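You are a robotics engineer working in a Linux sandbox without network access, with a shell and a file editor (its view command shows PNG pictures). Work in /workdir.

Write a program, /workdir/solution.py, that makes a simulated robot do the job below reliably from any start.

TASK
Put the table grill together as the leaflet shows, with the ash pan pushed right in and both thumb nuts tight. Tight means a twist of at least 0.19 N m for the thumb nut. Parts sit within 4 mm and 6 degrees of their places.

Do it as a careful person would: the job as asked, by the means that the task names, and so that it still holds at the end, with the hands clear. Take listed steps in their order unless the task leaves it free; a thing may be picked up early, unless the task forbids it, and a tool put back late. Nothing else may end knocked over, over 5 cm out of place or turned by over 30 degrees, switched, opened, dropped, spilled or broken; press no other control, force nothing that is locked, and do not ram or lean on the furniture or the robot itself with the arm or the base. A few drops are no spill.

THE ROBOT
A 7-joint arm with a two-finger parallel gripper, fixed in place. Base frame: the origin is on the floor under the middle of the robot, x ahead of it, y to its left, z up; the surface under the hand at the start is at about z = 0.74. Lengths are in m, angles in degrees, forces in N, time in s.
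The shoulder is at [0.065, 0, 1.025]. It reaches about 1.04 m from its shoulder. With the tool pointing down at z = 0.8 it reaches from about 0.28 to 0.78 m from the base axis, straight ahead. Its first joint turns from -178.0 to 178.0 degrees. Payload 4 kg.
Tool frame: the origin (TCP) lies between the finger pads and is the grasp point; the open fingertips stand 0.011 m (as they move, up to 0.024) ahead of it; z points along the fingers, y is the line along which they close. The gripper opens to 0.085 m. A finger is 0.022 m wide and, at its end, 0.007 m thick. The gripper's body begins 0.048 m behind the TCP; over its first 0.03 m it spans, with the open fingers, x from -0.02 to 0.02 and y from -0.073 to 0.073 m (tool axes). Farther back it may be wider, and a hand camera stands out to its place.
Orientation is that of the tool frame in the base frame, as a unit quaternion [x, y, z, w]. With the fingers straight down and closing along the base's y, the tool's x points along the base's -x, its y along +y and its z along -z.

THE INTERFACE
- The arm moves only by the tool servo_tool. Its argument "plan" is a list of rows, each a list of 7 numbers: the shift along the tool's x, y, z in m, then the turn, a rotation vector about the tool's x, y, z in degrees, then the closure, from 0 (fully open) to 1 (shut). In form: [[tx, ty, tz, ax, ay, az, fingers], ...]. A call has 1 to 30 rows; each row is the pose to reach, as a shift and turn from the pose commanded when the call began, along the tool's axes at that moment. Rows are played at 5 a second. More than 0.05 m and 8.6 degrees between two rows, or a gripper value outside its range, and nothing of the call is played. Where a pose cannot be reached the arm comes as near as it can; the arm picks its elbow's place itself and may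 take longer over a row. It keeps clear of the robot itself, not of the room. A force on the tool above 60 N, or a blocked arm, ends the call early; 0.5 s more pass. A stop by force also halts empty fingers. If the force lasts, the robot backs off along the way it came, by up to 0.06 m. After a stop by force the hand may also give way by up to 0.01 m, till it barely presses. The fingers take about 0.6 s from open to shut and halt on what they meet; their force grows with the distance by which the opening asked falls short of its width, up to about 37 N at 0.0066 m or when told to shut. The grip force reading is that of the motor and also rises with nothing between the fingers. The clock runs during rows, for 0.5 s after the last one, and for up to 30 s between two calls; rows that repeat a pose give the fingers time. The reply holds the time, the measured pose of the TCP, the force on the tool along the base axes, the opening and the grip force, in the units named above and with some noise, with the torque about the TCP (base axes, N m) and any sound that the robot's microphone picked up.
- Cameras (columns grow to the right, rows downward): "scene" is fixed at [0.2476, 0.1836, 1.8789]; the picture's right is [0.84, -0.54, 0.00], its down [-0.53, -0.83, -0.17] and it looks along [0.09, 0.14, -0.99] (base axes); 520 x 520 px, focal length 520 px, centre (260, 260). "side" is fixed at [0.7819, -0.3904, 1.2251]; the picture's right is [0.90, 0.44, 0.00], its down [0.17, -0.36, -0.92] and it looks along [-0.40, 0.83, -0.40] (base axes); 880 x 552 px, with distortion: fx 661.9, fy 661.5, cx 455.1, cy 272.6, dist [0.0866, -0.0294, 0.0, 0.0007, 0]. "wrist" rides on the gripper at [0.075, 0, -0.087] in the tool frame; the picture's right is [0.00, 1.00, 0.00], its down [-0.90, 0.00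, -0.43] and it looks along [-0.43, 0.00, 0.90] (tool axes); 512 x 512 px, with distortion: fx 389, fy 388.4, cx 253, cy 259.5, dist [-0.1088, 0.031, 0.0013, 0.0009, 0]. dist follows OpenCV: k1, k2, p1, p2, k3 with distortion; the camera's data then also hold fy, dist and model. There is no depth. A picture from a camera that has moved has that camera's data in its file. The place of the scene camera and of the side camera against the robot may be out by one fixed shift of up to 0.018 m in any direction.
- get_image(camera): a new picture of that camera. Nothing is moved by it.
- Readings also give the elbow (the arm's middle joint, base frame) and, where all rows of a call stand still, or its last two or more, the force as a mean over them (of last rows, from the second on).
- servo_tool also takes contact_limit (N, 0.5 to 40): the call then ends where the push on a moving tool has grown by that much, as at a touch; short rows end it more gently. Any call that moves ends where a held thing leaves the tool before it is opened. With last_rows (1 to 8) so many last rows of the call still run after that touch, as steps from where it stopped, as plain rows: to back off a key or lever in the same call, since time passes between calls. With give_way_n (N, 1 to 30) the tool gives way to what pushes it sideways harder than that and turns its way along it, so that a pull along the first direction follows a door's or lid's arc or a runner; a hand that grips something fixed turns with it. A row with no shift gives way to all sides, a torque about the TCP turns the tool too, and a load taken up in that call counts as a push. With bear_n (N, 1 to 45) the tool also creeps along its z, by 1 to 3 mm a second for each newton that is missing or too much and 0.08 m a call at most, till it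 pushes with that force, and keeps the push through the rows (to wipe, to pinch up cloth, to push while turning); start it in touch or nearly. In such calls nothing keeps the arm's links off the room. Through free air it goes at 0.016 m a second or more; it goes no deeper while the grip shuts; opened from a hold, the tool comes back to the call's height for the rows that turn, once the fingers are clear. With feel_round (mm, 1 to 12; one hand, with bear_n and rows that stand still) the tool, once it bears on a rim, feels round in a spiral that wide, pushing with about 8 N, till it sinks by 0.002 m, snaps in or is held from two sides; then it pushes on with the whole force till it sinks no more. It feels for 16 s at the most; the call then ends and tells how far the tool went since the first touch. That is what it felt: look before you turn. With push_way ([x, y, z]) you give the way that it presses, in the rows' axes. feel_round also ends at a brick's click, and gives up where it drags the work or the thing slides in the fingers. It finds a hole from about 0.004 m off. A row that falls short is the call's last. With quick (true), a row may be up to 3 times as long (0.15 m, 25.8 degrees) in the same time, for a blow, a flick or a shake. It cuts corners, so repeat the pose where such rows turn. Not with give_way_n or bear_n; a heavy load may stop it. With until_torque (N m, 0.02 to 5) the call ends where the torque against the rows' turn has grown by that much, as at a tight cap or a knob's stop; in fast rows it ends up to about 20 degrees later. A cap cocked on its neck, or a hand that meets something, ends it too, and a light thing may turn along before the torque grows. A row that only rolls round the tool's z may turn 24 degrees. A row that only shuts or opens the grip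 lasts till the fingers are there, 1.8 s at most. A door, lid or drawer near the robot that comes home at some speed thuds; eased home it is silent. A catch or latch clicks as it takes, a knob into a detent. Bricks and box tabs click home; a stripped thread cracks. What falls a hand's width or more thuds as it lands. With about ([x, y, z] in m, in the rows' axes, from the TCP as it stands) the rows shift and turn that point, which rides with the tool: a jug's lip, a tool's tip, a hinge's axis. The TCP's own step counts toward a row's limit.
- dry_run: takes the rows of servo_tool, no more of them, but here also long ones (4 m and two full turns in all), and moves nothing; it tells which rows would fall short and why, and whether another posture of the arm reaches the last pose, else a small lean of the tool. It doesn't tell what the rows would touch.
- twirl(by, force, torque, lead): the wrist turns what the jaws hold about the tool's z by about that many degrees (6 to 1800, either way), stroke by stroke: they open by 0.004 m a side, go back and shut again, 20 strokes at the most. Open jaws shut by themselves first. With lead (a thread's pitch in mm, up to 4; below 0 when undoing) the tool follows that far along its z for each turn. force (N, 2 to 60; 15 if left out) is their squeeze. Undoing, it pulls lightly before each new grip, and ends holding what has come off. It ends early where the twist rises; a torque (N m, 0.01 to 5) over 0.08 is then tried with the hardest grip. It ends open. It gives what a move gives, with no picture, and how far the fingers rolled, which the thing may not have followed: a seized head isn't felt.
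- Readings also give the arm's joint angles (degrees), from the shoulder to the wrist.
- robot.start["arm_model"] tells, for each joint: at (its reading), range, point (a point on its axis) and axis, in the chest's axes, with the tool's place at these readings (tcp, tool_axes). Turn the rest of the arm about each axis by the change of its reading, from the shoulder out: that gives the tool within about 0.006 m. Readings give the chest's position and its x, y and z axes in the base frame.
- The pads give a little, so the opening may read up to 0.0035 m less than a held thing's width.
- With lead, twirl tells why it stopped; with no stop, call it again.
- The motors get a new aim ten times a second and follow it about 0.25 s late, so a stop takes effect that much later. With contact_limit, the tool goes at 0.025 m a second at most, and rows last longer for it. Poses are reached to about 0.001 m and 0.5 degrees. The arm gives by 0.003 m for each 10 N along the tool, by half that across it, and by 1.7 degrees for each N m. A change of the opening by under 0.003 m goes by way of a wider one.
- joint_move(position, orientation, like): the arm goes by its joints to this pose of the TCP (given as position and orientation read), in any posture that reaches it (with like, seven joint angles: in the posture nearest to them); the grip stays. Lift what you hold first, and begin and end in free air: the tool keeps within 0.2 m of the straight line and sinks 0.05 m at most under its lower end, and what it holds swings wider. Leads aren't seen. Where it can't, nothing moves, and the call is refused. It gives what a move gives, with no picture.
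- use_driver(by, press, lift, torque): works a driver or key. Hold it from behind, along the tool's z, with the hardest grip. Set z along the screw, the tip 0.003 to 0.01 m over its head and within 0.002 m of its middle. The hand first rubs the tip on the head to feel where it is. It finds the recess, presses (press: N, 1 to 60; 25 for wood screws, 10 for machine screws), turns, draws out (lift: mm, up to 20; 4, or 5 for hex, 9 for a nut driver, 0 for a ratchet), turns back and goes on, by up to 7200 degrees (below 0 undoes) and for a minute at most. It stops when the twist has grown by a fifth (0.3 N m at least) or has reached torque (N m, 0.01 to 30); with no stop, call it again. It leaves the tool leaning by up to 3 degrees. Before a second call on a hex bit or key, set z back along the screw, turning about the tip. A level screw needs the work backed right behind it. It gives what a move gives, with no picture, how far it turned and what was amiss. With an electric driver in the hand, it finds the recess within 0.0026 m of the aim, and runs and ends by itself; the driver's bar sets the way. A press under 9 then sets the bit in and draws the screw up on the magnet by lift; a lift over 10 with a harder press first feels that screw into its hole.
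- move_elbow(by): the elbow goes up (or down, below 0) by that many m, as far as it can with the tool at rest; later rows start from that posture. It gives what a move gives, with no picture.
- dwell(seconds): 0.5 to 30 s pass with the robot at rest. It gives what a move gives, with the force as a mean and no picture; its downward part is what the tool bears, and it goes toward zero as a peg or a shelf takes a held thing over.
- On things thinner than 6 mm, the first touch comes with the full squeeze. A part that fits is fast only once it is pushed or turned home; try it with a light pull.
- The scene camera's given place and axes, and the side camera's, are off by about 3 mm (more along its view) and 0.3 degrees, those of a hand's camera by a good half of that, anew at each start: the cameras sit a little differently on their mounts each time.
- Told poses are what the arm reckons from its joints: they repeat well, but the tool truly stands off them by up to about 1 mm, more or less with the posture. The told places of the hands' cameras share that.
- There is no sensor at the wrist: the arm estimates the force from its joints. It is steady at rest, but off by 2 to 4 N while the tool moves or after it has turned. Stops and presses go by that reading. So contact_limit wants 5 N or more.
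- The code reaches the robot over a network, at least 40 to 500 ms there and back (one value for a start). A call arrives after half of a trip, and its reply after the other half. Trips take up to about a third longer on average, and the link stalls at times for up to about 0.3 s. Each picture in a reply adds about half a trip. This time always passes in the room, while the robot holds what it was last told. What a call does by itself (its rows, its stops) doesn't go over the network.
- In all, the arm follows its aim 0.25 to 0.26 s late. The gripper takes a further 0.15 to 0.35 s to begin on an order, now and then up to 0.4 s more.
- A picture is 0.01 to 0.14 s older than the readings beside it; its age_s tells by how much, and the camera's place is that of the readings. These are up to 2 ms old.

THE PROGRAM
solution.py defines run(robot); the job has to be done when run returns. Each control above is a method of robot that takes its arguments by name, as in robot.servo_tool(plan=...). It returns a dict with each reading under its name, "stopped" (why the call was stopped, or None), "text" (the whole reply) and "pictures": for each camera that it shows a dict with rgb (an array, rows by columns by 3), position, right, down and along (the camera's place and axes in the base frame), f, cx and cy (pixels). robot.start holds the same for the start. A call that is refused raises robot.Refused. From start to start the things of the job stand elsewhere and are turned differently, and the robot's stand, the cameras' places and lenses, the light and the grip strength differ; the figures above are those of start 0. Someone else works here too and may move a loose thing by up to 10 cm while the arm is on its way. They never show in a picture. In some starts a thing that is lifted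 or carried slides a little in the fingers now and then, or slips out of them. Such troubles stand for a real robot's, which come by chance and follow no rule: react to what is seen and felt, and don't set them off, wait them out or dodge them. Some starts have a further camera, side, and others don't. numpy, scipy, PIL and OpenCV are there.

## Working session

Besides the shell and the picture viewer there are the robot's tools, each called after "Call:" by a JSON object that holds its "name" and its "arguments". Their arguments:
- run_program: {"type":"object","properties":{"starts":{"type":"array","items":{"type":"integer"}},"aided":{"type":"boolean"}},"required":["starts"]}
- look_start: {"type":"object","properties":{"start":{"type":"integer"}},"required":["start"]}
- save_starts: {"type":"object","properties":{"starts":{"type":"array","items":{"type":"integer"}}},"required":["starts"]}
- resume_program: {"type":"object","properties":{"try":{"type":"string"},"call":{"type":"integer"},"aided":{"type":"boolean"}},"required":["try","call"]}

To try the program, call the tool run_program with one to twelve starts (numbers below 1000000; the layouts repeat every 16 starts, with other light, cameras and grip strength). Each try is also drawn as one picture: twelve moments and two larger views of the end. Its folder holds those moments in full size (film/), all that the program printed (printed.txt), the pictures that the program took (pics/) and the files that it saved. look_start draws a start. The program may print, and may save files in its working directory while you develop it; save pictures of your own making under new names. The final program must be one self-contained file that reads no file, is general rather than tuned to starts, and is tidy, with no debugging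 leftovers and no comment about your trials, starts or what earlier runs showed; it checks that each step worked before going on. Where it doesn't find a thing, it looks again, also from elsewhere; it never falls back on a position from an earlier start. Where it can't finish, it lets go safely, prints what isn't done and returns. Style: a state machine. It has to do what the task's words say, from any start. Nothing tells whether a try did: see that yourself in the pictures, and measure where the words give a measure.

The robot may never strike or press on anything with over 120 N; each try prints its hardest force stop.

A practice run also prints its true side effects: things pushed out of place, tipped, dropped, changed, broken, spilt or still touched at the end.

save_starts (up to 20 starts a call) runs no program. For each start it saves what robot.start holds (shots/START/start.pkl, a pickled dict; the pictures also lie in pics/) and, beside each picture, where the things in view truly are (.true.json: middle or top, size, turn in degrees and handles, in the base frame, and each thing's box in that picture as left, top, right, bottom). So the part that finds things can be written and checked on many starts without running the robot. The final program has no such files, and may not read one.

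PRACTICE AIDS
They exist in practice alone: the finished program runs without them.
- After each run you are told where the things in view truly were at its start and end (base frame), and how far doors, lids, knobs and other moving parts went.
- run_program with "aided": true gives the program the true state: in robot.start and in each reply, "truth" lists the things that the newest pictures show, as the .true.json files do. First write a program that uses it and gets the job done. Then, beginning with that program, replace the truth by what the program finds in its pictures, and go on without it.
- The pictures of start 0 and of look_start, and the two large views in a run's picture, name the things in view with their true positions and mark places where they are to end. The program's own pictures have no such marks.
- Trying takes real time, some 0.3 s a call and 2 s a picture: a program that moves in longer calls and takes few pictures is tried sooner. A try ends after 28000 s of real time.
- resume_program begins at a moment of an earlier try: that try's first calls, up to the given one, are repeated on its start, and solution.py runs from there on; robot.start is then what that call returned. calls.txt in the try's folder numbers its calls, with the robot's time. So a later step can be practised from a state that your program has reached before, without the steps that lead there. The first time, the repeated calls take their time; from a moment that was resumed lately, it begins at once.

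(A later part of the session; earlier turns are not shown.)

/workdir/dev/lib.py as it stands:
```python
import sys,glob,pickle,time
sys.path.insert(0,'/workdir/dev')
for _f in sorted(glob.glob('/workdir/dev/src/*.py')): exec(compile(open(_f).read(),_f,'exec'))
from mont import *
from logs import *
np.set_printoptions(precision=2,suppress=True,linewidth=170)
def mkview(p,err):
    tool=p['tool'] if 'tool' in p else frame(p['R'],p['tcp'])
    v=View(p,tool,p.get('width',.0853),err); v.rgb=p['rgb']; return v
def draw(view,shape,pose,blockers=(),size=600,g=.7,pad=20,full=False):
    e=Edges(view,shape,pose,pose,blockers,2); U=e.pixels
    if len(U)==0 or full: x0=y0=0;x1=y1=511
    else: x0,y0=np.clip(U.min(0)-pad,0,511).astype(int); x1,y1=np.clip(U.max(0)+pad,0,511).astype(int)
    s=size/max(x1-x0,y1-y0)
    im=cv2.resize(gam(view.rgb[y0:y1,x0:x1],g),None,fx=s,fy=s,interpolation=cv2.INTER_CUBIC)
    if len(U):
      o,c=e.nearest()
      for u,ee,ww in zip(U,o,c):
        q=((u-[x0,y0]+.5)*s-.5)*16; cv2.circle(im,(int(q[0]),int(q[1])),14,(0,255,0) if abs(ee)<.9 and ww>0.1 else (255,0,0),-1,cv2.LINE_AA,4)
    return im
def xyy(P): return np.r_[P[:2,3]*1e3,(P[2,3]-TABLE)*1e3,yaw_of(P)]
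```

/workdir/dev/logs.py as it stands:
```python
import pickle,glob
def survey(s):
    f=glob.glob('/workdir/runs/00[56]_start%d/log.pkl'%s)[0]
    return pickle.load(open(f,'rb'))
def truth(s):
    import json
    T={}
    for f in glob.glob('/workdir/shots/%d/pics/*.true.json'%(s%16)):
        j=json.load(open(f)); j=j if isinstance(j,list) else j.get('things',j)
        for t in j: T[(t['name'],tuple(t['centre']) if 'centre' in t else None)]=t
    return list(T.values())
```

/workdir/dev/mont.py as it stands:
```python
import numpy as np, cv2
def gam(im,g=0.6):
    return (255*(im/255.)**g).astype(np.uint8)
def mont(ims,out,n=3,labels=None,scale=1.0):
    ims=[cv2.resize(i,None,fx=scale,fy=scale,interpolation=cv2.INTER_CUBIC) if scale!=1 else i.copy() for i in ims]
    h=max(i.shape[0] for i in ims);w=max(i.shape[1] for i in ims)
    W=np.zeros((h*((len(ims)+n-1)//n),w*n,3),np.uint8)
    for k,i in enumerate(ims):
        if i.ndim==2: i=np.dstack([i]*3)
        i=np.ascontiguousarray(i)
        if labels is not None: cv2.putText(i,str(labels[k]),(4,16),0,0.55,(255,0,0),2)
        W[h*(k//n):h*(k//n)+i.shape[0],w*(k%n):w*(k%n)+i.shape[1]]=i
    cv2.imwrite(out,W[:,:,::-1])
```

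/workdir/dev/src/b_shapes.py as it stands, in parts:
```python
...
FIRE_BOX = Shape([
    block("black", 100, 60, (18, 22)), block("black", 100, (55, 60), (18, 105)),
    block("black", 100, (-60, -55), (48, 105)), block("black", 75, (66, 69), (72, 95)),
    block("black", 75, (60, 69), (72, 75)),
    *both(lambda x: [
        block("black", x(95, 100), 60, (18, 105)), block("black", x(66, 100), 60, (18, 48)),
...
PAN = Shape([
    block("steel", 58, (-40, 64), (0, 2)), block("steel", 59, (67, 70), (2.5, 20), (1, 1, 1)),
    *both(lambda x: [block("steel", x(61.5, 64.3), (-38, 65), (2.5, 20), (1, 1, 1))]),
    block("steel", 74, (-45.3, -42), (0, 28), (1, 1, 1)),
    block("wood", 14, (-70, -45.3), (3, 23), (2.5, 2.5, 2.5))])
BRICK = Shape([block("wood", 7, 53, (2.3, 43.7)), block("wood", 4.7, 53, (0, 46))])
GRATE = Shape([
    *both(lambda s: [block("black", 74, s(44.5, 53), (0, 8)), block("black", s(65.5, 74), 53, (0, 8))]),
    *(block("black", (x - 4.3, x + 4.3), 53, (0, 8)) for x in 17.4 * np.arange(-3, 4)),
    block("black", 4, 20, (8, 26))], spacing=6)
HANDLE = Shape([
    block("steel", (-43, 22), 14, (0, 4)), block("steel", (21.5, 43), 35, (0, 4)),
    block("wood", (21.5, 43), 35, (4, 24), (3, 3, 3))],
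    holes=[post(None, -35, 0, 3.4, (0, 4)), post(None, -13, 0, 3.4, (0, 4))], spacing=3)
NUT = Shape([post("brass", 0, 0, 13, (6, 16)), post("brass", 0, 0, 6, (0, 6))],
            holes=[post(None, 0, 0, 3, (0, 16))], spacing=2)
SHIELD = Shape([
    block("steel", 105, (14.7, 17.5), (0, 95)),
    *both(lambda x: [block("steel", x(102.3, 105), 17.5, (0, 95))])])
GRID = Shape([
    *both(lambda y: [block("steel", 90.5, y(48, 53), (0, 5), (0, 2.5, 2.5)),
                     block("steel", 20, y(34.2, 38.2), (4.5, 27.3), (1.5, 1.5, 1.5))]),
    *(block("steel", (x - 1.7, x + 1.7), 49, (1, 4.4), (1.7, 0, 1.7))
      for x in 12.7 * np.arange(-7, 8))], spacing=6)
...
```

```bash
cd /workdir; head -90 runs/007_start30/trace.txt | cut -c1-250; tail -2 runs/007_start30/trace.txt
cat > dev/dbg.py <<'E'
from lib import *
SH={'box':FIRE_BOX,'pan':PAN,'brick':BRICK,'grate':GRATE,'handle':HANDLE,'nut':NUT,'shield':SHIELD,'grid':GRID}
def load(run):
    return pickle.load(open(glob.glob('/workdir/runs/%s*/dbg.pkl'%run)[-1],'rb'))
def view(D,i,err=None):
    p=dict(D['views'][i]); p['rgb']=cv2.imdecode(p['png'],1); return mkview(p,p['err'].copy() if err is None else err)
def show(D,k,full=True,size=620,pose=None):
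    m=D['matches'][k]; v=view(D,m['views'][0],m['err'])
    return draw(v,SH[m['shape']],m['pose'] if pose is None else pose,[(SH[a],b) for a,b in m['blockers']],size=size,full=full)
if __name__=='__main__':
    ims=[];lab=[]
    for a in sys.argv[1:]:
        if '_' in a: D=load(a); continue
        lab.append(a)
        ims.append(cv2.resize(gam(view(D,int(a[1:])).rgb,.7),(620,620),interpolation=cv2.INTER_CUBIC) if a[0]=='v' else show(D,int(a[1:]),False) if a[0]=='z' else show(D,int(a)))
    mont(ims,'/tmp/m0.png',3 if len(ims)!=4 else 2,labels=lab,scale=1 if len(ims)<7 else .8)
E
```

```text
   0.0 STATE survey  place None grip 
   2.9   #1 servo_tool {'plan': 11} p [ -44.3  528.9 1150.3] F [ 0.6 -0.3 -1.3] w85.1 q [-9 50 96 88] |  joints allow a turn about the tool's z of: [0.0, -100.0]
   2.9   view 0
   5.9   #3 servo_tool {'plan': 8} p [ 151.8  532.6 1150.1] F [-0.4 -0.6 -1.4] w85.1 q [-3 50 95 90] |  joints allow a turn about the tool's z of: [290.0, -90.0]
   5.9   view 1
   8.8   #5 servo_tool {'plan': 8} p [ 336.8  466.  1150.1] F [-1.3  0.2  0.3] w85.1 q [ 1 49 96 91] |  joints allow a turn about the tool's z of: [290.0, -90.0]
   8.8   view 2
  11.8   #7 servo_tool {'plan': 8} p [ 486.3  337.5 1150.5] F [-0.1  0.4  1.5] w85.1 q [ 8 49 96 93] |  joints allow a turn about the tool's z of: [290.0, -90.0]
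  11.8   view 3
  14.7   #9 servo_tool {'plan': 8} p [ 579.4  165.  1151. ] F [-1.1  0.6  2.3] w85.1 q [16 49 96 95] |  joints allow a turn about the tool's z of: [290.0, -90.0]
  14.7   view 4
  17.6   #11 servo_tool {'plan': 8} p [ 604.7  -30.5 1151. ] F [0.2 1.9 2.8] w85.1 q [19 48 98 96] |  joints allow a turn about the tool's z of: [290.0, -90.0]
  17.6   view 5
  20.5   #13 servo_tool {'plan': 8} p [ 556.9 -222.2 1151.4] F [-0.6  1.6  3.8] w85.1 q [28 49 97 98] |  joints allow a turn about the tool's z of: [290.0, -80.0]
  20.5   view 6
  20.5   match 0 box v [2, 3, 1] q0.58 n1907 merit 1.00 d [-0.51 -1.32 -0.    0.   -0.    0.95] at [360.34 348.54 740.    49.2 ]
  20.5 STATE calibrate  place None grip 
  37.3   #15 servo_tool {'plan': 26} p [340.3 349.5 992.1] F [-0.8  1.2  0.1] w85.1 q [ -4  89  69 122] |  joints allow a turn about the tool's z of: [360.0, -60.0]
  37.3   view 7
  42.1   #17 servo_tool {'plan': 17} p [358.6 368.9 935. ] F [-0.8  0.5  2.9] w85.1 q [11 91 61 49] |  joints allow a turn about the tool's z of: [270.0, -180.0]
  42.1   view 8
  46.8   #19 servo_tool {'plan': 17} p [379.6 353.5 994.9] F [-1.3  2.1  3.8] w85.1 q [ 30  85  73 -21] |  joints allow a turn about the tool's z of: [190.0, -260.0]
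  46.8   view 9
  51.5   #21 servo_tool {'plan': 17} p [369.  330.5 935.5] F [-0.8  0.6  2.8] w85.1 q [ 49  96  65 -88] |  joints allow a turn about the tool's z of: [120.0, -350.0]
  51.5   view 10
  51.5   match 1 box v [7, 8, 9, 10, 1, 2, 3] q0.40 n4542  d [ 0.37 -0.03 -0.    0.    0.   -0.01] at [360.6  348.81 740.    49.19]
  51.5   match 2 box v [7, 8, 9, 10, 1, 2, 3] q0.35 n4329  d [-0.33 -0.1  -0.   -0.   -0.   -0.01] at [ 360.48  348.85  740.   -130.81]
  51.5   match 3 box v [7, 8, 9, 10, 1, 2, 3] q0.67 n4553  d [-0.03 -1.65 -0.    0.    0.    0.08] at [361.83 347.71 740.    49.27]
  51.5   match 4 box v [7, 8, 9, 10, 1, 2, 3] q0.68 n4542  d [ 0.   -0.04  0.    0.    0.   -0.01] at [361.87 347.68 740.    49.26]
  51.5   match 5 box v [7, 8, 9, 10, 1, 2, 3] q0.57 n4330  d [ 0.    0.    0.   -0.   -0.   -0.01] at [ 361.83  347.7   740.   -130.74]
  51.5   match 6 box v [7, 8, 9, 10, 1, 2, 3] q0.68 n4542  d [-0.01  0.   -0.    0.    0.    0.  ] at [361.86 347.67 740.    49.26]
  51.5   match 7 box v [7, 8, 9, 10, 1, 2, 3] q0.69 n4542  d [-0.  0. -0.  0.  0. -0.] at [361.86 347.67 740.    49.26]
  51.5   match 8 box v [7, 8, 9, 10, 1, 2, 3] q0.57 n4331  d [ 0.   -0.03  0.   -0.   -0.   -0.  ] at [ 361.83  347.7   740.   -130.74]
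  51.5   match 9 box v [7, 8, 9, 10, 1, 2, 3] q0.68 n4542  d [-0.  0. -0.  0.  0.  0.] at [361.85 347.68 740.    49.26]
  51.5 STATE take_stock  place None grip 
  51.5   match 10 pan v [4, 3, 8] q0.52 n1311 merit 1.04 d [-1.63  0.76  0.   -0.    0.   -0.83] at [547.15 175.51 740.   -48.04]
  51.5   match 11 pan v [10, 1, 2] q0.33 n1354 merit 0.59 d [-1.55  2.53 -0.    0.   -0.   -2.2 ] at [304.79 632.56 740.   -55.32]
  51.5   match 12 grate v [1, 0, 10] q0.54 n1360 merit 1.04 d [-1.83 -0.7   0.   -0.   -0.   -0.78] at [ 81.08 496.42 740.   113.22]
  51.5   match 13 grate v [10, 2, 1] q0.36 n1672 merit 0.67 d [-6.66 -5.66 -0.    0.   -0.   -0.11] at [328.19 635.74 740.   125.89]
  51.5   match 14 handle v [5, 4, 8] q0.67 n516 merit 1.08 d [1.73 0.91 0.   0.   0.   2.61] at [477.18  28.52 740.   -65.96]
  51.5   match 15 handle v [0, 1, 2] q0.52 n318 merit 0.89 d [ 0.33 -0.28  0.    0.    0.    0.79] at [ 51.82 709.38 740.   -33.5 ]
  51.5   match 16 handle v [10, 1, 9] q0.29 n482 merit 0.53 d [-3.37 -4.1  -0.   -0.   -0.   -1.62] at [196.8  480.61 740.    49.81]
  51.5   match 17 nut v [8, 10, 9] q0.75 n293 merit 1.10 d [-0.04  1.23  0.   -0.   -0.   -0.  ] at [199.66 439.03 740.    -0.  ]
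  51.5   match 18 nut v [4, 7, 3] q0.35 n329 merit 0.56 d [-1.54  0.6   0.   -0.   -0.   -0.05] at [746.16 222.4  740.    -0.05]
  51.5   match 19 nut v [8, 9, 7] q0.21 n137 merit 0.43 d [-5.74 -3.64  0.    0.   -0.   -0.02] at [269.96 126.16 740.    -0.02]
  51.5   match 20 brick v [4, 7, 3] q0.77 n496 merit 1.18 d [-3.72  1.56  0.    0.    0.    2.58] at [734.76 183.16 740.   164.58]
  51.5   match 21 brick v [10, 9, 1] q0.58 n532 merit 0.92 d [ 1.19 -1.66  0.    0.    0.   -4.81] at [213.74 509.79 740.    49.19]
  51.5   match 22 brick v [8, 9, 7] q0.36 n221 merit 0.64 d [-2.5   1.21 -0.   -0.    0.    0.25] at [289.08 108.88 740.    45.25]
  51.5   match 23 shield v [3, 7, 2] q0.66 n908 merit 0.90 d [-0.34  3.47  0.    0.    0.   -2.8 ] at [ 697.17  402.64  740.   -163.41]
  51.5   match 24 shield v [3, 2, 7] q0.27 n734 merit 0.50 d [ 8.63 -0.72  0.   -0.    0.   -0.51] at [857.37 403.26 740.   -44.81]
  51.5   match 25 grid v [10, 2, 1] q0.55 n1793 merit 0.82 d [ 1.76  2.27  0.    0.   -0.    0.93] at [320.83 638.   740.   124.68]
  86.7   #23 servo_tool {'plan': 30} p [ 614.7 -102.6 1149.4] F [0.3 2.  2.5] w85.1 q [28 61 82 99] |  joints allow a turn about the tool's z of: [300.0, -80.0]
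  86.7   view 11
  89.7   #25 servo_tool {'plan': 8} p [ 618.3   93.2 1149.5] F [0.4 0.  1.9] w85.1 q [21 60 82 96] |  joints allow a turn about the tool's z of: [300.0, -90.0]
  89.7   view 12
  92.7   #27 servo_tool {'plan': 8} p [ 552.2  275.5 1150.2] F [ 0.7 -0.2  1.1] w85.1 q [14 61 81 95] |  joints allow a turn about the tool's z of: [290.0, -90.0]
  92.7   view 13
  95.6   #29 servo_tool {'plan': 8} p [ 428.   425.7 1149.7] F [0.8 0.2 0.4] w85.1 q [ 6 60 81 92] |  joints allow a turn about the tool's z of: [290.0, -90.0]
  95.6   view 14
  98.5   #31 servo_tool {'plan': 8} p [ 261.1  523.9 1150.1] F [ 0.5  0.3 -0.5] w85.1 q [-1 61 80 90] |  joints allow a turn about the tool's z of: [290.0, -90.0]
  98.5   view 15
 101.5   #33 servo_tool {'plan': 8} p [  70.   560.1 1150.3] F [ 1.4  0.3 -1.3] w85.1 q [-8 60 81 89] |  joints allow a turn about the tool's z of: [110.0, -90.0]
 101.5   view 16
 104.4   #35 servo_tool {'plan': 8} p [-122.   528.3 1152.2] F [ 0.9 -1.5 -1. ] w85.1 q [-31  60  81  81] |  joints allow a turn about the tool's z of: [0.0, -110.0]
 104.4   view 17
 107.6   #37 servo_tool {'plan': 9} p [-291.7  432.6 1148.9] F [ 0.4 -0.9 -2.3] w85.1 q [-70  60  89  66] |  joints allow a turn about the tool's z of: [10.0, -120.0]
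 107.6   view 18
 107.6   match 26 nut v [8, 9, 7] q0.21 n134 merit 0.43 d [-7.08 -1.77  0.    0.   -0.   -0.02] at [269.92 126.26 740.    14.98]
 107.6   match 27 nut v [12, 4, 2] q0.43 n72 merit 0.38 d [-3.16  1.74 -0.   -0.   -0.    0.  ] at [748.8  218.67 740.    15.  ]
 113.1   #39 servo_tool {'plan': 7} p [-254.2  272.2 1150.1] F [-0.3 -0.1 -3.5] w85.1 q [-90  70 106  56] |  joints allow a turn about the tool's z of: [0.0, -130.0]
 113.1   view 19
 115.8   #41 servo_tool {'plan': 7} p [-141.5  365.8 1149.9] F [-1.  -0.1 -1.3] w85.1 q [-90  69 106  56] |  joints allow a turn about the tool's z of: [110.0, -130.0]
 115.8   view 20
 118.6   #43 servo_tool {'plan': 7} p [  -4.6  414.2 1150.8] F [-0.4 -0.1 -1.1] w85.1 q [-86  69 106  58] |  joints allow a turn about the tool's z of: [260.0, -130.0]
 118.6   view 21
 121.4   #45 servo_tool {'plan': 7} p [ 142.   412.9 1150.4] F [-1.3  0.4 -0.6] w85.1 q [-86  68 106  58] |  joints allow a turn about the tool's z of: [260.0, -130.0]
 121.4   view 22
 124.1   #47 servo_tool {'plan': 7} p [ 277.7  361.9 1149.7] F [-1.3  0.5 -0.6] w85.1 q [-86  68 105  59] |  joints allow a turn about the tool's z of: [260.0, -130.0]
 124.1   view 23
 126.9   #49 servo_tool {'plan': 7} p [ 389.1  267.  1150.2] F [-0.3  1.9 -0.4] w85.1 q [-85  68 105  59] |  joints allow a turn about the tool's z of: [260.0, -130.0]
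 126.9   view 24
 129.7   #51 servo_tool {'plan': 7} p [ 460.9  140.  1150.4] F [-0.1  1.3  1.6] w85.1 q [-85  68 106  58] |  joints allow a turn about the tool's z of: [260.0, -130.0]
 129.7   view 25
 132.4   #53 servo_tool {'plan': 7} p [ 485.2   -2.8 1150.5] F [-0.2  2.1  2.6] w85.1 q [-84  68 105  58] |  joints allow a turn about the tool's z of: [260.0, -130.0]
 132.4   view 26
 135.2   #55 servo_tool {'plan': 7} p [ 458.  -146.9 1149.9] F [-0.8  2.7  2.1] w85.1 q [-84  68 105  59] |  joints allow a turn about the tool's z of: [260.0, -130.0]
 135.2   view 27
 135.2   match 28 nut v [9, 25, 24] q0.69 n325 merit 0.84 d [ 0.47 -0.05  0.    0.   -0.    0.18] at [368.77 189.75 740.     0.18]
 135.2   match 29 nut v [12, 26, 4] q0.44 n108 merit 0.44 d [-3.89  2.31 -0.    0.    0.    0.08] at [727.94 143.02 740.    15.08]
 135.2 STATE choose  place None grip 
 503.5 PRINT Not done: ash pan, fire brick, fire brick, coal grate, handle, handle, thumb nut, thumb nut, wind shield, cooking grid
 503.5 END real 571 cpu 87 err [-0.99 -0.   -1.61 -0.27  0.2  -0.01]
```

```bash
cd /workdir/dev; wc -l src/*.py; cat src/a_geometry.py src/b_shapes.py
```

```text
   89 src/a_geometry.py
  148 src/b_shapes.py
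  179 src/c_vision.py
  119 src/c_vision2.py
  157 src/d_arm.py
  186 src/e_parts.py
  235 src/f_plan.py
  387 src/g_job.py
 1500 total
"""Puts the table grill together in the leaflet's order.

Every part is found by matching its shape to pictures of the hand camera, is
measured again in the fingers, set in place under a force guard and looked at
afterwards. Lengths are in metres, except in the part drawings (millimetres).
"""
import functools
import itertools

import cv2
import numpy as np
from scipy.spatial.transform import Rotation

MM = 0.001
TABLE = 0.74
inv = np.linalg.inv
norm = np.linalg.norm


class Trouble(Exception):
    """A step did not go as planned."""


# ---------------------------------------------------------------- poses (4 x 4)

def frame(rotation=np.eye(3), position=(0, 0, 0)):
    pose = np.eye(4)
    pose[:3, :3], pose[:3, 3] = rotation, position
    return pose


def shift(x=0.0, y=0.0, z=0.0):
    return frame(position=(x, y, z))


def turn(axis, degrees):
    return frame(Rotation.from_euler(axis, degrees, degrees=True).as_matrix())


def twist(step):
    """The pose for a shift and a rotation vector (radians)."""
    return frame(Rotation.from_rotvec(step[3:]).as_matrix(), step[:3])


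def untwist(pose):
    return np.r_[pose[:3, 3], Rotation.from_matrix(pose[:3, :3]).as_rotvec()]


def on_table(x, y, yaw):
    return shift(x, y, TABLE) @ turn("z", yaw)


def pointing_down(yaw=0.0):
    """The tool straight down, its x (the camera's side) turned by yaw."""
    return turn("z", yaw) @ turn("x", 180)


def raised(pose, height):
    return shift(z=height) @ pose


def moved(pose, points):
    return np.asarray(points) @ pose[:3, :3].T + pose[:3, 3]


def yaw_of(pose):
    return np.degrees(np.arctan2(pose[1, 0], pose[0, 0]))


def wrap(degrees):
    return (degrees + 180) % 360 - 180


def unit(vectors):
    return vectors / np.maximum(norm(vectors, axis=-1, keepdims=True), 1e-12)


def heading(degrees):
    return np.array([np.cos(np.radians(degrees)), np.sin(np.radians(degrees)), 0.0])


def apart(first, second):
    """The distance and the angle (degrees) between two poses."""
    step = untwist(inv(first) @ second)
    return norm(step[:3]), np.degrees(norm(step[3:]))


def between(first, second, share):
    return first @ twist(share * untwist(inv(first) @ second))
# ----------------------------------------------------------------------- shapes

SLABS = unit(np.array([[1, 0, 0], [0, 1, 0], [0, 0, 1], [1, 1, 0], [1, -1, 0],
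                       [1, 0, 1], [1, 0, -1], [0, 1, 1], [0, 1, -1]], float))


def block(paint, x, y, z, rounding=(0, 0, 0)):
    """A solid from its spans in mm; a single number spans to both sides of zero."""
    spans = np.array([sorted(span) if np.ndim(span) else (-span, span) for span in (x, y, z)]) * MM
    return paint, spans.mean(1), np.diff(spans)[:, 0] / 2, np.array(rounding) * MM


def post(paint, x, y, r, z):
    return block(paint, (x - r, x + r), (y - r, y + r), z, (r, r, 0))


def both(draw):
    """A drawing and its mirror image."""
    return [solid for sign in (1, -1) for solid in draw(lambda *span: tuple(sign * np.array(span)))]


def straight_edges(middle, half, rounding, spacing):
    for k, (i, j) in enumerate(((1, 2), (0, 2), (0, 1))):
        length = half[k] - rounding[k]
        if length < 1.2 * MM:
            continue
        count = max(1, round(2 * length / spacing))
        places = ((np.arange(count) + 0.5) / count * 2 - 1) * length
        axes, bevel = np.eye(3), min(rounding[i], rounding[j])
        for a, b, place in itertools.product((axes[i], -axes[i]), (axes[j], -axes[j]), places):
            yield middle + (a + b) * (half - bevel) + axes[k] * place, axes[k], a, b, [bevel] * 3


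def curved_edges(middle, half, rounding, spacing):
    if np.count_nonzero(rounding) != 2 or rounding.max() < 2.2 * MM:
        return
    axis = np.eye(3)[rounding.argmin()]
    count = 4 * max(3, round(2 * rounding.max() / spacing))
    for angle, end in itertools.product((np.arange(count) + 0.5) * 2 * np.pi / count, (axis, -axis)):
        out = np.cos(angle) * np.roll(axis, 1) + np.sin(angle) * np.roll(axis, 2)
        point = middle + end * half + np.sign(out) * (half - rounding) + out * rounding
        yield point, np.cross(axis, out), out, end, [0] * 3


class Shape:
    """A rigid thing: rounded blocks, with points sampled along their edges."""

    def __init__(self, solids, holes=(), spacing=4.0):
        self.paints = [solid[0] for solid in solids]
        self.middles, self.halves, rounding = (np.array([s[k] for s in solids]) for k in (1, 2, 3))
        self.depths = ((self.halves - rounding) @ np.abs(SLABS).T
                       + norm(rounding[:, None] * SLABS, axis=2))
        self.skin = 0.1 * rounding.max(1, keepdims=True) + 0.1 * MM
        edges = np.array([e for s in solids for e in straight_edges(*s[1:], spacing * MM)])
        edges = np.array([*edges[self.creased(edges)],
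                          *(e for s in solids for e in curved_edges(*s[1:], spacing * MM)),
                          *(e for s in holes for e in curved_edges(*s[1:], spacing * MM) if e[3][2] > 0)])
        self.cores, self.tangents, self.first, self.second, self.bevels = edges.transpose(1, 0, 2)
        self.points = self.cores + self.bevels * unit(self.first + self.second)
        signs = np.array(list(itertools.product((-1, 1), repeat=3)))
        self.corners = self.middles[:, None] + self.halves[:, None] * signs

    def creased(self, edges):
        """Which edge points are edges of the whole, not flush joints."""
        cores, _, first, second, bevels = edges.transpose(1, 0, 2)
        filled = 0
        for a, b in itertools.product((-0.1 * MM, 0.1 * MM), repeat=2):
            probes = cores + (bevels + a) * first + (bevels + b) * second
            filled = filled + (np.abs(probes[:, None] - self.middles) < self.halves).all(2).any(1)
        return filled % 2 == 1

    def outline(self, eye):
        """The edge points as seen from the eye, and which of them make a line."""
        across = unit(np.cross(self.tangents, eye - self.cores))
        across *= np.sign((across * (self.first + self.second)).sum(1, keepdims=True))
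        rim = ((across * self.first).sum(1) > 0) & ((across * self.second).sum(1) >= 0)
        points = np.where(rim[:, None], self.cores + self.bevels * across, self.points)
        return points, rim | (self.bevels[:, 0] < 1.6 * MM)

    def hides(self, points, eye):
        """Which points lie behind the shape, seen from the eye."""
        pace = (eye - points) @ SLABS.T
        pace = np.where(np.abs(pace) < 1e-9, 1e-9, pace)[:, None]
        centre = (self.middles @ SLABS.T - (points @ SLABS.T)[:, None]) / pace
        spread = (self.depths - self.skin) / np.abs(pace)
        return (np.maximum((centre - spread).max(2), 0.002) < (centre + spread).min(2)).any(1)

    def distance(self, points):
        """About how far points are from the shape; below zero inside it."""
        offsets = (points @ SLABS.T)[:, None] - self.middles @ SLABS.T
        return (np.abs(offsets) - self.depths).max(2).min(1)


FIRE_BOX = Shape([
    block("black", 100, 60, (18, 22)), block("black", 100, (55, 60), (18, 105)),
    block("black", 100, (-60, -55), (48, 105)), block("black", 75, (66, 69), (72, 95)),
    block("black", 75, (60, 69), (72, 75)),
    *both(lambda x: [
        block("black", x(95, 100), 60, (18, 105)), block("black", x(66, 100), 60, (18, 48)),
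        block("black", x(66, 95), 55, (18, 50)), block("black", x(76, 79), (48, 55), (50, 78)),
        block("black", x(76, 79), (-55, -48), (50, 78)), block("black", x(100, 109), (28, 60), (71, 75)),
        block("black", x(100, 168), 18, (100, 105)), post("steel", *x(132), 0, 3, (105, 122)),
        post("steel", *x(110), 0, 2.5, (105, 113)),
        post("black", *x(82), 44, 9, (0, 18)), post("black", *x(82), -44, 9, (0, 18))])], spacing=6)
PAN = Shape([
    block("steel", 58, (-40, 64), (0, 2)), block("steel", 59, (67, 70), (2.5, 20), (1, 1, 1)),
    *both(lambda x: [block("steel", x(61.5, 64.3), (-38, 65), (2.5, 20), (1, 1, 1))]),
    block("steel", 74, (-45.3, -42), (0, 28), (1, 1, 1)),
    block("wood", 14, (-70, -45.3), (3, 23), (2.5, 2.5, 2.5))])
BRICK = Shape([block("wood", 7, 53, (2.3, 43.7)), block("wood", 4.7, 53, (0, 46))])
GRATE = Shape([
    *both(lambda s: [block("black", 74, s(44.5, 53), (0, 8)), block("black", s(65.5, 74), 53, (0, 8))]),
    *(block("black", (x - 4.3, x + 4.3), 53, (0, 8)) for x in 17.4 * np.arange(-3, 4)),
    block("black", 4, 20, (8, 26))], spacing=6)
HANDLE = Shape([
    block("steel", (-43, 22), 14, (0, 4)), block("steel", (21.5, 43), 35, (0, 4)),
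    block("wood", (21.5, 43), 35, (4, 24), (3, 3, 3))],
    holes=[post(None, -35, 0, 3.4, (0, 4)), post(None, -13, 0, 3.4, (0, 4))], spacing=3)
NUT = Shape([post("brass", 0, 0, 13, (6, 16)), post("brass", 0, 0, 6, (0, 6))],
            holes=[post(None, 0, 0, 3, (0, 16))], spacing=2)
SHIELD = Shape([
    block("steel", 105, (14.7, 17.5), (0, 95)),
    *both(lambda x: [block("steel", x(102.3, 105), 17.5, (0, 95))])])
GRID = Shape([
    *both(lambda y: [block("steel", 90.5, y(48, 53), (0, 5), (0, 2.5, 2.5)),
                     block("steel", 20, y(34.2, 38.2), (4.5, 27.3), (1.5, 1.5, 1.5))]),
    *(block("steel", (x - 1.7, x + 1.7), 49, (1, 4.4), (1.7, 0, 1.7))
      for x in 12.7 * np.arange(-7, 8))], spacing=6)


def fingertip(width):
    """How far the fingertips stand ahead of the TCP at an opening."""
    return np.sqrt(0.0575 ** 2 - (0.037 - (0.0853 - width) / 2) ** 2) - 0.033


@functools.lru_cache(maxsize=None)
def hand_shape(opening, with_body=True):
    """The gripper at an opening in whole millimetres, in the tool's frame."""
    inner, tip = opening / 2, fingertip(opening * MM) / MM
    fingers = both(lambda y: [
        block("black", 11, y(inner, inner + 7.5), (tip - 38, tip)),
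        block("black", 11, y(inner + 7, inner + 12), (tip - 38, tip - 10)),
        block("black", 14, y(inner + 7, inner + 19), (tip - 56, tip - 24)),
        block("black", 20, y(max(inner - 6, 0), inner + 31), (tip - 66, tip - 40))])
    body = [block("black", 20, 66, (-95, -56)), block("black", 46, 46, (-330, -75), (46, 46, 0)),
            block("black", (-70, -35), 25, (-135, -90)), block("black", (35, 95), 24, (-130, -78)),
            block("black", (35, 88), 48, (-178, -140))]
    return Shape(fingers + body * with_body, spacing=9)
```

```bash
cd /workdir/dev; cat src/c_vision.py src/c_vision2.py
```

```text
# ----------------------------------------------------------------------- vision

class View:
    """A picture of the hand camera with the pose that the tool had."""

    def __init__(self, picture, tool, width, mount_error):
        axes = np.array([picture["right"], picture["down"], picture["along"]]).T
        self.told = frame(Rotation.from_matrix(axes).as_matrix(), picture["position"])
        self.tool, self.mount_error = tool, mount_error
        self.fingers = hand_shape(round(max(width, 0) / MM), False)
        self.focal = np.array([picture["f"], picture.get("fy", picture["f"])])
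        self.centre = np.array([picture["cx"], picture["cy"]])
        self.lens = np.array(picture.get("dist", np.zeros(5)), float)
        self.image = cv2.GaussianBlur(picture["rgb"].astype(np.float32) + 25, (0, 0), 0.7)
        self.size = np.array(self.image.shape[1::-1])
        self.grain = max(np.sqrt(np.median((np.diff(np.log(self.image), axis=1) ** 2).mean(2))), 0.004)

    @property
    def camera(self):
        return self.told @ twist(self.mount_error)

    def pixels(self, points):
        """Where points, given in the camera's frame, fall in the picture."""
        flat = np.clip(points[..., :2] / np.maximum(points[..., 2:], 1e-3), -1.1, 1.1)
        x, y = flat[..., 0], flat[..., 1]
        k1, k2, p1, p2, k3 = self.lens
        r = x * x + y * y
        radial = 1 + r * (k1 + r * (k2 + r * k3))
        return np.stack([x * radial + 2 * p1 * x * y + p2 * (r + 2 * x * x),
                         y * radial + 2 * p2 * x * y + p1 * (r + 2 * y * y)], -1) * self.focal + self.centre

    def sees(self, pose, points, blockers=()):
        """Which points of a thing are in the picture and not behind anything."""
        pixels = self.pixels(moved(inv(self.camera) @ pose, points))
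        seen = ((pixels > 4) & (pixels < self.size - 5)).all(1)
        for shape, place in [(self.fingers, self.tool), *blockers]:
            eye = moved(inv(place), self.camera[:3, 3])
            seen[seen] = ~shape.hides(moved(inv(place) @ pose, points[seen]), eye)
        return seen

    def layers(self):
        """Edge directions (three channels), darkness, warmth, and what the fingers leave free."""
        free = np.ones(self.size[::-1], np.float32)
        for corners in moved(inv(self.camera) @ self.tool, self.fingers.corners):
            cv2.fillConvexPoly(free, cv2.convexHull(self.pixels(corners).astype(np.int32)), 0)
        free = cv2.erode(free, np.ones((7, 7)), borderValue=0)
        light, warmth = np.log(self.image.mean(2)), np.log(self.image[..., 0] / self.image[..., 2])
        white = light >= np.percentile(light[free > 0], 80)
        warmth = np.clip((warmth - np.median(warmth[white]) - 0.15) / 0.25, 0, 1)
        dark = np.clip((np.median(light[white]) - light - 0.6) / 0.4, 0, 1) * (1 - warmth)
        dx, dy = cv2.Sobel(light, -1, 1, 0, scale=1 / 8), cv2.Sobel(light, -1, 0, 1, scale=1 / 8)
        ridge = cv2.Canny((4000 * dx).astype(np.int16), (4000 * dy).astype(np.int16), 30, 30, L2gradient=True) > 0
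        blur = 0.003 * self.focal[0] / (1.15 * (self.camera[2, 3] - TABLE))
        edges = np.dstack([dx * dx, dx * dy, dy * dy]) * (2.5 * blur * ridge / (dx * dx + dy * dy + 0.0005))[..., None]
        layers = np.dstack([edges, dark, warmth, np.ones_like(free)]) * free[..., None]
        return cv2.GaussianBlur(layers.astype(np.float32), (0, 0), blur)


def sample(image, pixels):
    return cv2.remap(image, pixels.astype(np.float32), None, cv2.INTER_LINEAR)


class Edges:
    """The edges that a thing should show in a view, and what the picture has across them."""

    def __init__(self, view, shape, pose, about, blockers, reach):
        points, drawn = shape.outline(moved(inv(pose), view.camera[:3, 3]))
        drawn[drawn] = view.sees(pose, points[drawn], [(shape, pose), *blockers])
        relative = inv(view.camera) @ pose
        points = moved(relative, points[drawn])
        pixels = view.pixels(points)
        along = view.pixels(points + shape.tangents[drawn] @ relative[:3, :3].T * MM) - pixels
        along = unit(along)
        normal = along[:, ::-1] * [-1, 1]
        pull = np.c_[normal, -(normal * points[:, :2]).sum(1) / points[:, 2]] * view.focal[0] / points[:, 2:]
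        self.by_mount = -np.c_[pull, np.cross(points, pull)]
        relative = inv(about) @ view.camera
        pull = pull @ relative[:3, :3].T
        self.by_pose = np.c_[pull, np.cross(moved(relative, points), pull)]
        self.offsets = np.arange(-2 * reach, 2 * reach + 1) / 2
        self.drawn, self.pixels = drawn, pixels
        self.strength = self.contrast = np.zeros((len(pixels), len(self.offsets)))
        if len(pixels):
            steps = np.arange(-2 * reach - 1, 2 * reach + 2)[:, None] / 2
            across = pixels[:, None] + steps * normal[:, None]
            profile = sum(sample(view.image, across + side * along[:, None]) for side in (-1.5, 0, 1.5)) / 3
            inside = ((across > 1) & (across < view.size - 2)).all(2)[:, 1:-1]
            self.strength = inside * np.sqrt(((profile[:, 2:] - profile[:, :-2]) ** 2).mean(2))
            self.contrast = self.strength / np.maximum(profile[:, 1:-1].mean(2), 25) / view.grain

    def peaks(self):
        """How clear an edge is at each offset, from 0 to 1."""
        strength = np.pad(self.strength, ((0, 0), (1, 1)), constant_values=np.inf)
        peaked = (self.strength >= strength[:, 2:]) & (self.strength >= strength[:, :-2])
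        excess = np.maximum(self.contrast - 1.2, 0)
        return peaked * excess / (excess + 2.5)

    def nearest(self):
        """The offset of each point's likeliest edge, and how clear that edge is."""
        peaks = self.peaks()
        rows = np.arange(len(peaks))
        best = (peaks * np.exp(-(self.offsets / self.offsets[-1]) ** 2)).argmax(1).clip(1, peaks.shape[1] - 2)
        before, at, after = (self.strength[rows, best + k] for k in (-1, 0, 1))
        fine = 0.25 * (before - after) / np.minimum(before - 2 * at + after, -1e-6)
        return self.offsets[best] + np.clip(fine, -0.3, 0.3), peaks[rows, best]


def spread(x, y, z, roll, pitch, yaw):
    """How unsure a pose is, from millimetres and degrees."""
    return np.r_[np.array([x, y, z]) * MM, np.radians([roll, pitch, yaw])] + 1e-7


def scan(edges, unsure):
    """Tries steps in the three least known directions; gives the one that meets most edges."""
    slopes = np.vstack([e.by_pose for e in edges])
    ranges = 2 * unsure * np.percentile(np.abs(slopes), 90, axis=0)
    counts = np.clip(np.round(ranges / 1.2), 0, 10).astype(int) * (ranges >= np.sort(ranges)[-3])
    steps = np.array(list(itertools.product(*(np.arange(-n, n + 1) / max(n, 1) for n in counts))))
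    blur = max(1.5, 1.1 * (ranges / np.maximum(counts, 1))[counts > 0].max(initial=0))
    offsets = np.arange(2 * len(edges[0].offsets) - 1) - len(edges[0].offsets) + 1
    bell = np.exp(-0.5 * (offsets / blur) ** 2)
    peaks = np.vstack([e.peaks() for e in edges])
    width = peaks.shape[1]
    votes = np.max([peaks[:, k:k + 1] * bell[width - 1 - k:2 * width - 1 - k] for k in range(width)], 0)
    votes -= votes.mean(1, keepdims=True)
    kept = np.linspace(0, len(votes) - 1, min(len(votes), 600)).astype(int)
    places = np.clip(np.rint(2 * (steps * 2 * unsure) @ slopes[kept].T + width // 2), 0, width - 1).astype(int)
    scores = votes[kept, places].mean(1) * np.exp(-0.12 * (steps ** 2).sum(1))
    return steps[scores.argmax()] * 2 * unsure


class Match:
    """A shape fitted to the edges in some views, starting from a guess of its pose.

    The guess is unsure by a spread in the frame `about` (else in its own). With a
    mount spread, the error of the camera's mount is fitted too and corrected.
    """

    def __init__(self, shape, guess, views, unsure, about=None, blockers=(), mount_spread=None):
        self.pose, self.quality, self.count = guess, 0.0, 0
        self.doubt = unsure
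        handle = np.eye(4) if about is None else inv(guess) @ about

        def edges_within(reach):
            return [Edges(view, shape, self.pose, self.pose @ handle, blockers, reach) for view in views]

        def move_by(step):
            self.pose = self.pose @ handle @ twist(step) @ inv(handle)

        for share in (1.0, 0.3):
            slopes = np.vstack([e.by_pose for e in edges_within(1)])
            if len(slopes) < 8:
                return
            reach = np.percentile(norm(2 * share * unsure * slopes, axis=1), 90)
            if reach > 2:
                move_by(scan(edges_within(int(min(reach + 2, 40))), share * unsure))
        priors = np.r_[unsure, np.full(6, 1e-9) if mount_spread is None else mount_spread]
        for reach in (3, 3, 2, 2):
            edges = edges_within(reach)
            slopes = np.vstack([np.c_[e.by_pose, e.by_mount] for e in edges]) * priors
            offsets, clarity = np.hstack([e.nearest() for e in edges])
            if len(offsets) < 8:
                return
            drift = np.r_[untwist(inv(guess @ handle) @ self.pose @ handle),
                          np.zeros(6) if mount_spread is None else views[0].mount_error] / priors
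            step = np.zeros(12)
            for _ in range(6):
                weights = clarity / (1 + ((offsets - slopes @ step) / (0.35 * reach)) ** 2) ** 2
                normal = slopes.T @ (slopes * weights[:, None]) * 0.5 + np.eye(12)
                step = np.linalg.solve(normal, slopes.T @ (weights * offsets) * 0.5 - drift)
            move_by(step[:6] * unsure)
            views[0].mount_error += step[6:] * priors[6:]
        hits = clarity * (np.abs(offsets - slopes @ step) < 0.9)
        axes = np.hstack([np.abs(shape.tangents[e.drawn]).argmax(1) for e in edges])
        counts = np.bincount(axes)
        self.quality = np.average(np.bincount(axes, hits) / np.maximum(counts, 1), weights=counts ** 0.4)
        self.count = len(hits)
        self.doubt = np.sqrt(np.diag(inv(normal)))[:6] * unsure
# ---------------------------------------------------------------- finding things

CELL = 4 * MM
UP = np.array([0.0, 0.0, 1.0])


class Chart:
    """Views laid onto level planes and averaged: only what is at that height stays sharp."""

    def __init__(self, views, low, high, floor=TABLE):
        self.views, self.low, self.floor, self.levels = views, np.array(low), floor, {}
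        self.cells = np.dstack(np.meshgrid(*(np.arange(a, b, CELL) for a, b in zip(low, high))))

    def level(self, height):
        """Per cell: the edge's doubled direction (two channels), darkness and warmth."""
        if height not in self.levels:
            points = np.dstack([self.cells, np.full(self.cells.shape[:2], self.floor + height)]).astype(np.float32)
            total, weights = 0.0, 1e-9
            for view in self.views:
                relative = inv(view.camera).astype(np.float32)
                local = cv2.transform(points, relative[:3])
                pixels = view.pixels(local).astype(np.float32)
                xx, xy, yy, dark, warmth, free = sample(view.layers, pixels).transpose(2, 0, 1)
                (u_y, v_y), (u_x, v_x) = (slope.transpose(2, 0, 1) for slope in np.gradient(pixels, axis=(0, 1)))
                u, v = u_x + 1j * u_y, v_x + 1j * v_y
                edge = xx * u * u + 2 * xy * u * v + yy * v * v
                size = xx * np.abs(u) ** 2 + 2 * xy * (u * v.conj()).real + yy * np.abs(v) ** 2
                edge *= np.minimum(xx + yy, 1) / (size + 1e-6)
                nearness = (0.16 / (local ** 2).sum(2, keepdims=True)) ** 2
                layers = np.dstack([edge.real, edge.imag, dark, warmth, free]) * nearness
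                total, weights = total + layers[..., :4], weights + layers[..., 4:]
            self.levels[height] = (total / (weights + 0.02)).astype(np.float32)
        return self.levels[height]

    def scores(self, stencil, yaw):
        """How well the stencil, turned by yaw, suits each cell."""
        rows, columns = self.cells.shape[:2]
        margin = int(reach_of(stencil) / CELL) + 2
        total = np.zeros((rows + 2 * margin, columns + 2 * margin), np.float32)
        for height, weight, points in stencil:
            weight = np.r_[turn("z", 2 * yaw)[:2, :2] @ weight[:2], weight[2:]]
            layer = cv2.transform(self.level(height), weight[None])
            for x, y in margin - np.rint(points @ turn("z", yaw)[:2, :2].T / CELL).astype(int):
                total[y:y + rows, x:x + columns] += layer
        return total[margin:-margin, margin:-margin].copy()

    def search(self, stencil, count, turns=360, allowed=True):
        """The likeliest few level poses of a stencil, as pairs of score and pose."""
        steps = max(1, round(np.radians(turns) * reach_of(stencil) / 0.012))
        found = []
        for yaw in np.arange(steps) * turns / steps:
            scores = self.scores(stencil, yaw) * np.float32(allowed)
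            peaks = np.flatnonzero((scores == cv2.dilate(scores, np.ones((5, 5)))) & (scores > 0.1))
            for peak in peaks[np.argsort(-scores.flat[peaks])[:count]]:
                found.append((scores.flat[peak], self.cells.reshape(-1, 2)[peak], yaw))
        kept = []
        for score, place, yaw in sorted(found, key=lambda entry: -entry[0]):
            if len(kept) < count and all(
                    norm(place - other) > 0.012 or abs(wrap((yaw - turned) * 360 / turns)) > 50
                    for _, other, turned in kept):
                kept.append((score, place, yaw))
        return [(score, shift(*place, self.floor) @ turn("z", yaw)) for score, place, yaw in kept]


def reach_of(stencil):
    return max(norm(points, axis=1).max() for _, _, points in stencil)


def grouped(points, weights, most):
    """A stencil: some of the points, in groups of one height and one weight per channel."""
    kept = np.random.default_rng(0).permutation(len(points))[:most]
    keys = np.c_[np.round(points[:, 2] / 0.006) * 0.006, np.round(weights, 1)][kept] + 0.0
    return [(key[0], key[1:] / len(kept), points[kept][(keys == key).all(1), :2])
            for key in np.unique(keys, axis=0)]


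def along(tangents):
    """Weights that answer to edges along level tangents."""
    doubled = -(tangents[:, 0] + 1j * tangents[:, 1]) ** 2
    return np.c_[doubled.real, doubled.imag, np.zeros((len(tangents), 2))]


@functools.lru_cache(maxsize=None)
def stencil_of(shape, tipped=(0, 0)):
    """How a shape looks from above when it lies tipped by so many degrees about its x and y."""
    rest = resting(shape, tipped)
    above = moved(inv(rest), 9 * UP)
    points, drawn = shape.outline(above)
    drawn &= ~shape.hides(points, above) & (np.abs(shape.tangents @ rest[2, :3]) < 0.1)
    drawn &= (shape.first + shape.second) @ rest[2, :3] > 0
    edges, tangents = moved(rest, points[drawn]), shape.tangents[drawn] @ rest[:3, :3].T
    bands = np.round(edges[:, 2] / 0.006)
    usual = (bands[:, None] == bands).mean(1) > 0.07
    upright = np.abs(tangents[:, 0]) > 0.7
    stencil = [group for chosen in (upright, ~upright) for group in grouped(
        edges[usual & chosen], along(tangents[usual & chosen]) * (0.25 + 0.5 * chosen[usual].mean()),
        round(40 + 60 * chosen[usual].mean()))]
    levels = np.array([height for height, _, _ in stencil])

    corners = moved(rest, shape.corners)
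    low, high = corners.min(1), corners.max(1)
    spans = (np.arange(a - 0.02, b + 0.02, 0.002) for a, b in zip(low.min(0)[:2], high.max(0)[:2]))
    cells = np.array(list(itertools.product(*spans)))
    outside = np.maximum(low[:, :2] - cells[:, None], cells[:, None] - high[:, :2]).max(2)
    tops = np.where(outside < -0.002, high[:, 2], -1)
    paints, heights = np.array(shape.paints)[tops.argmax(1)], tops.max(1)
    cells = np.c_[cells, levels[np.abs(heights[:, None] - levels).argmin(1)]]
    ring = (outside.min(1) > 0.012) & (outside.min(1) < 0.02)
    dark, warm = (heights > 0) & (paints == "black"), (heights > 0) & np.isin(paints, ("wood", "brass"))
    for chosen, tint in ((ring, (-0.3, -0.4)), (dark, (0.4, 0)), (warm, (-0.2, 0.4)), ((heights > 0) & ~warm, (0, -0.3))):
        stencil += grouped(cells[chosen], np.tile((0, 0, *tint), (chosen.sum(), 1)), 30)
    return stencil


def resting(shape, tipped=(0, 0)):
    """The pose of a shape that lies tipped on the plane z = 0."""
    pose = turn("xy", tipped)
    corners = moved(pose, shape.corners.reshape(-1, 3))
    return shift(*(-(corners.min(0) + corners.max(0))[:2] / 2 * any(tipped)), -corners[:, 2].min()) @ pose
```

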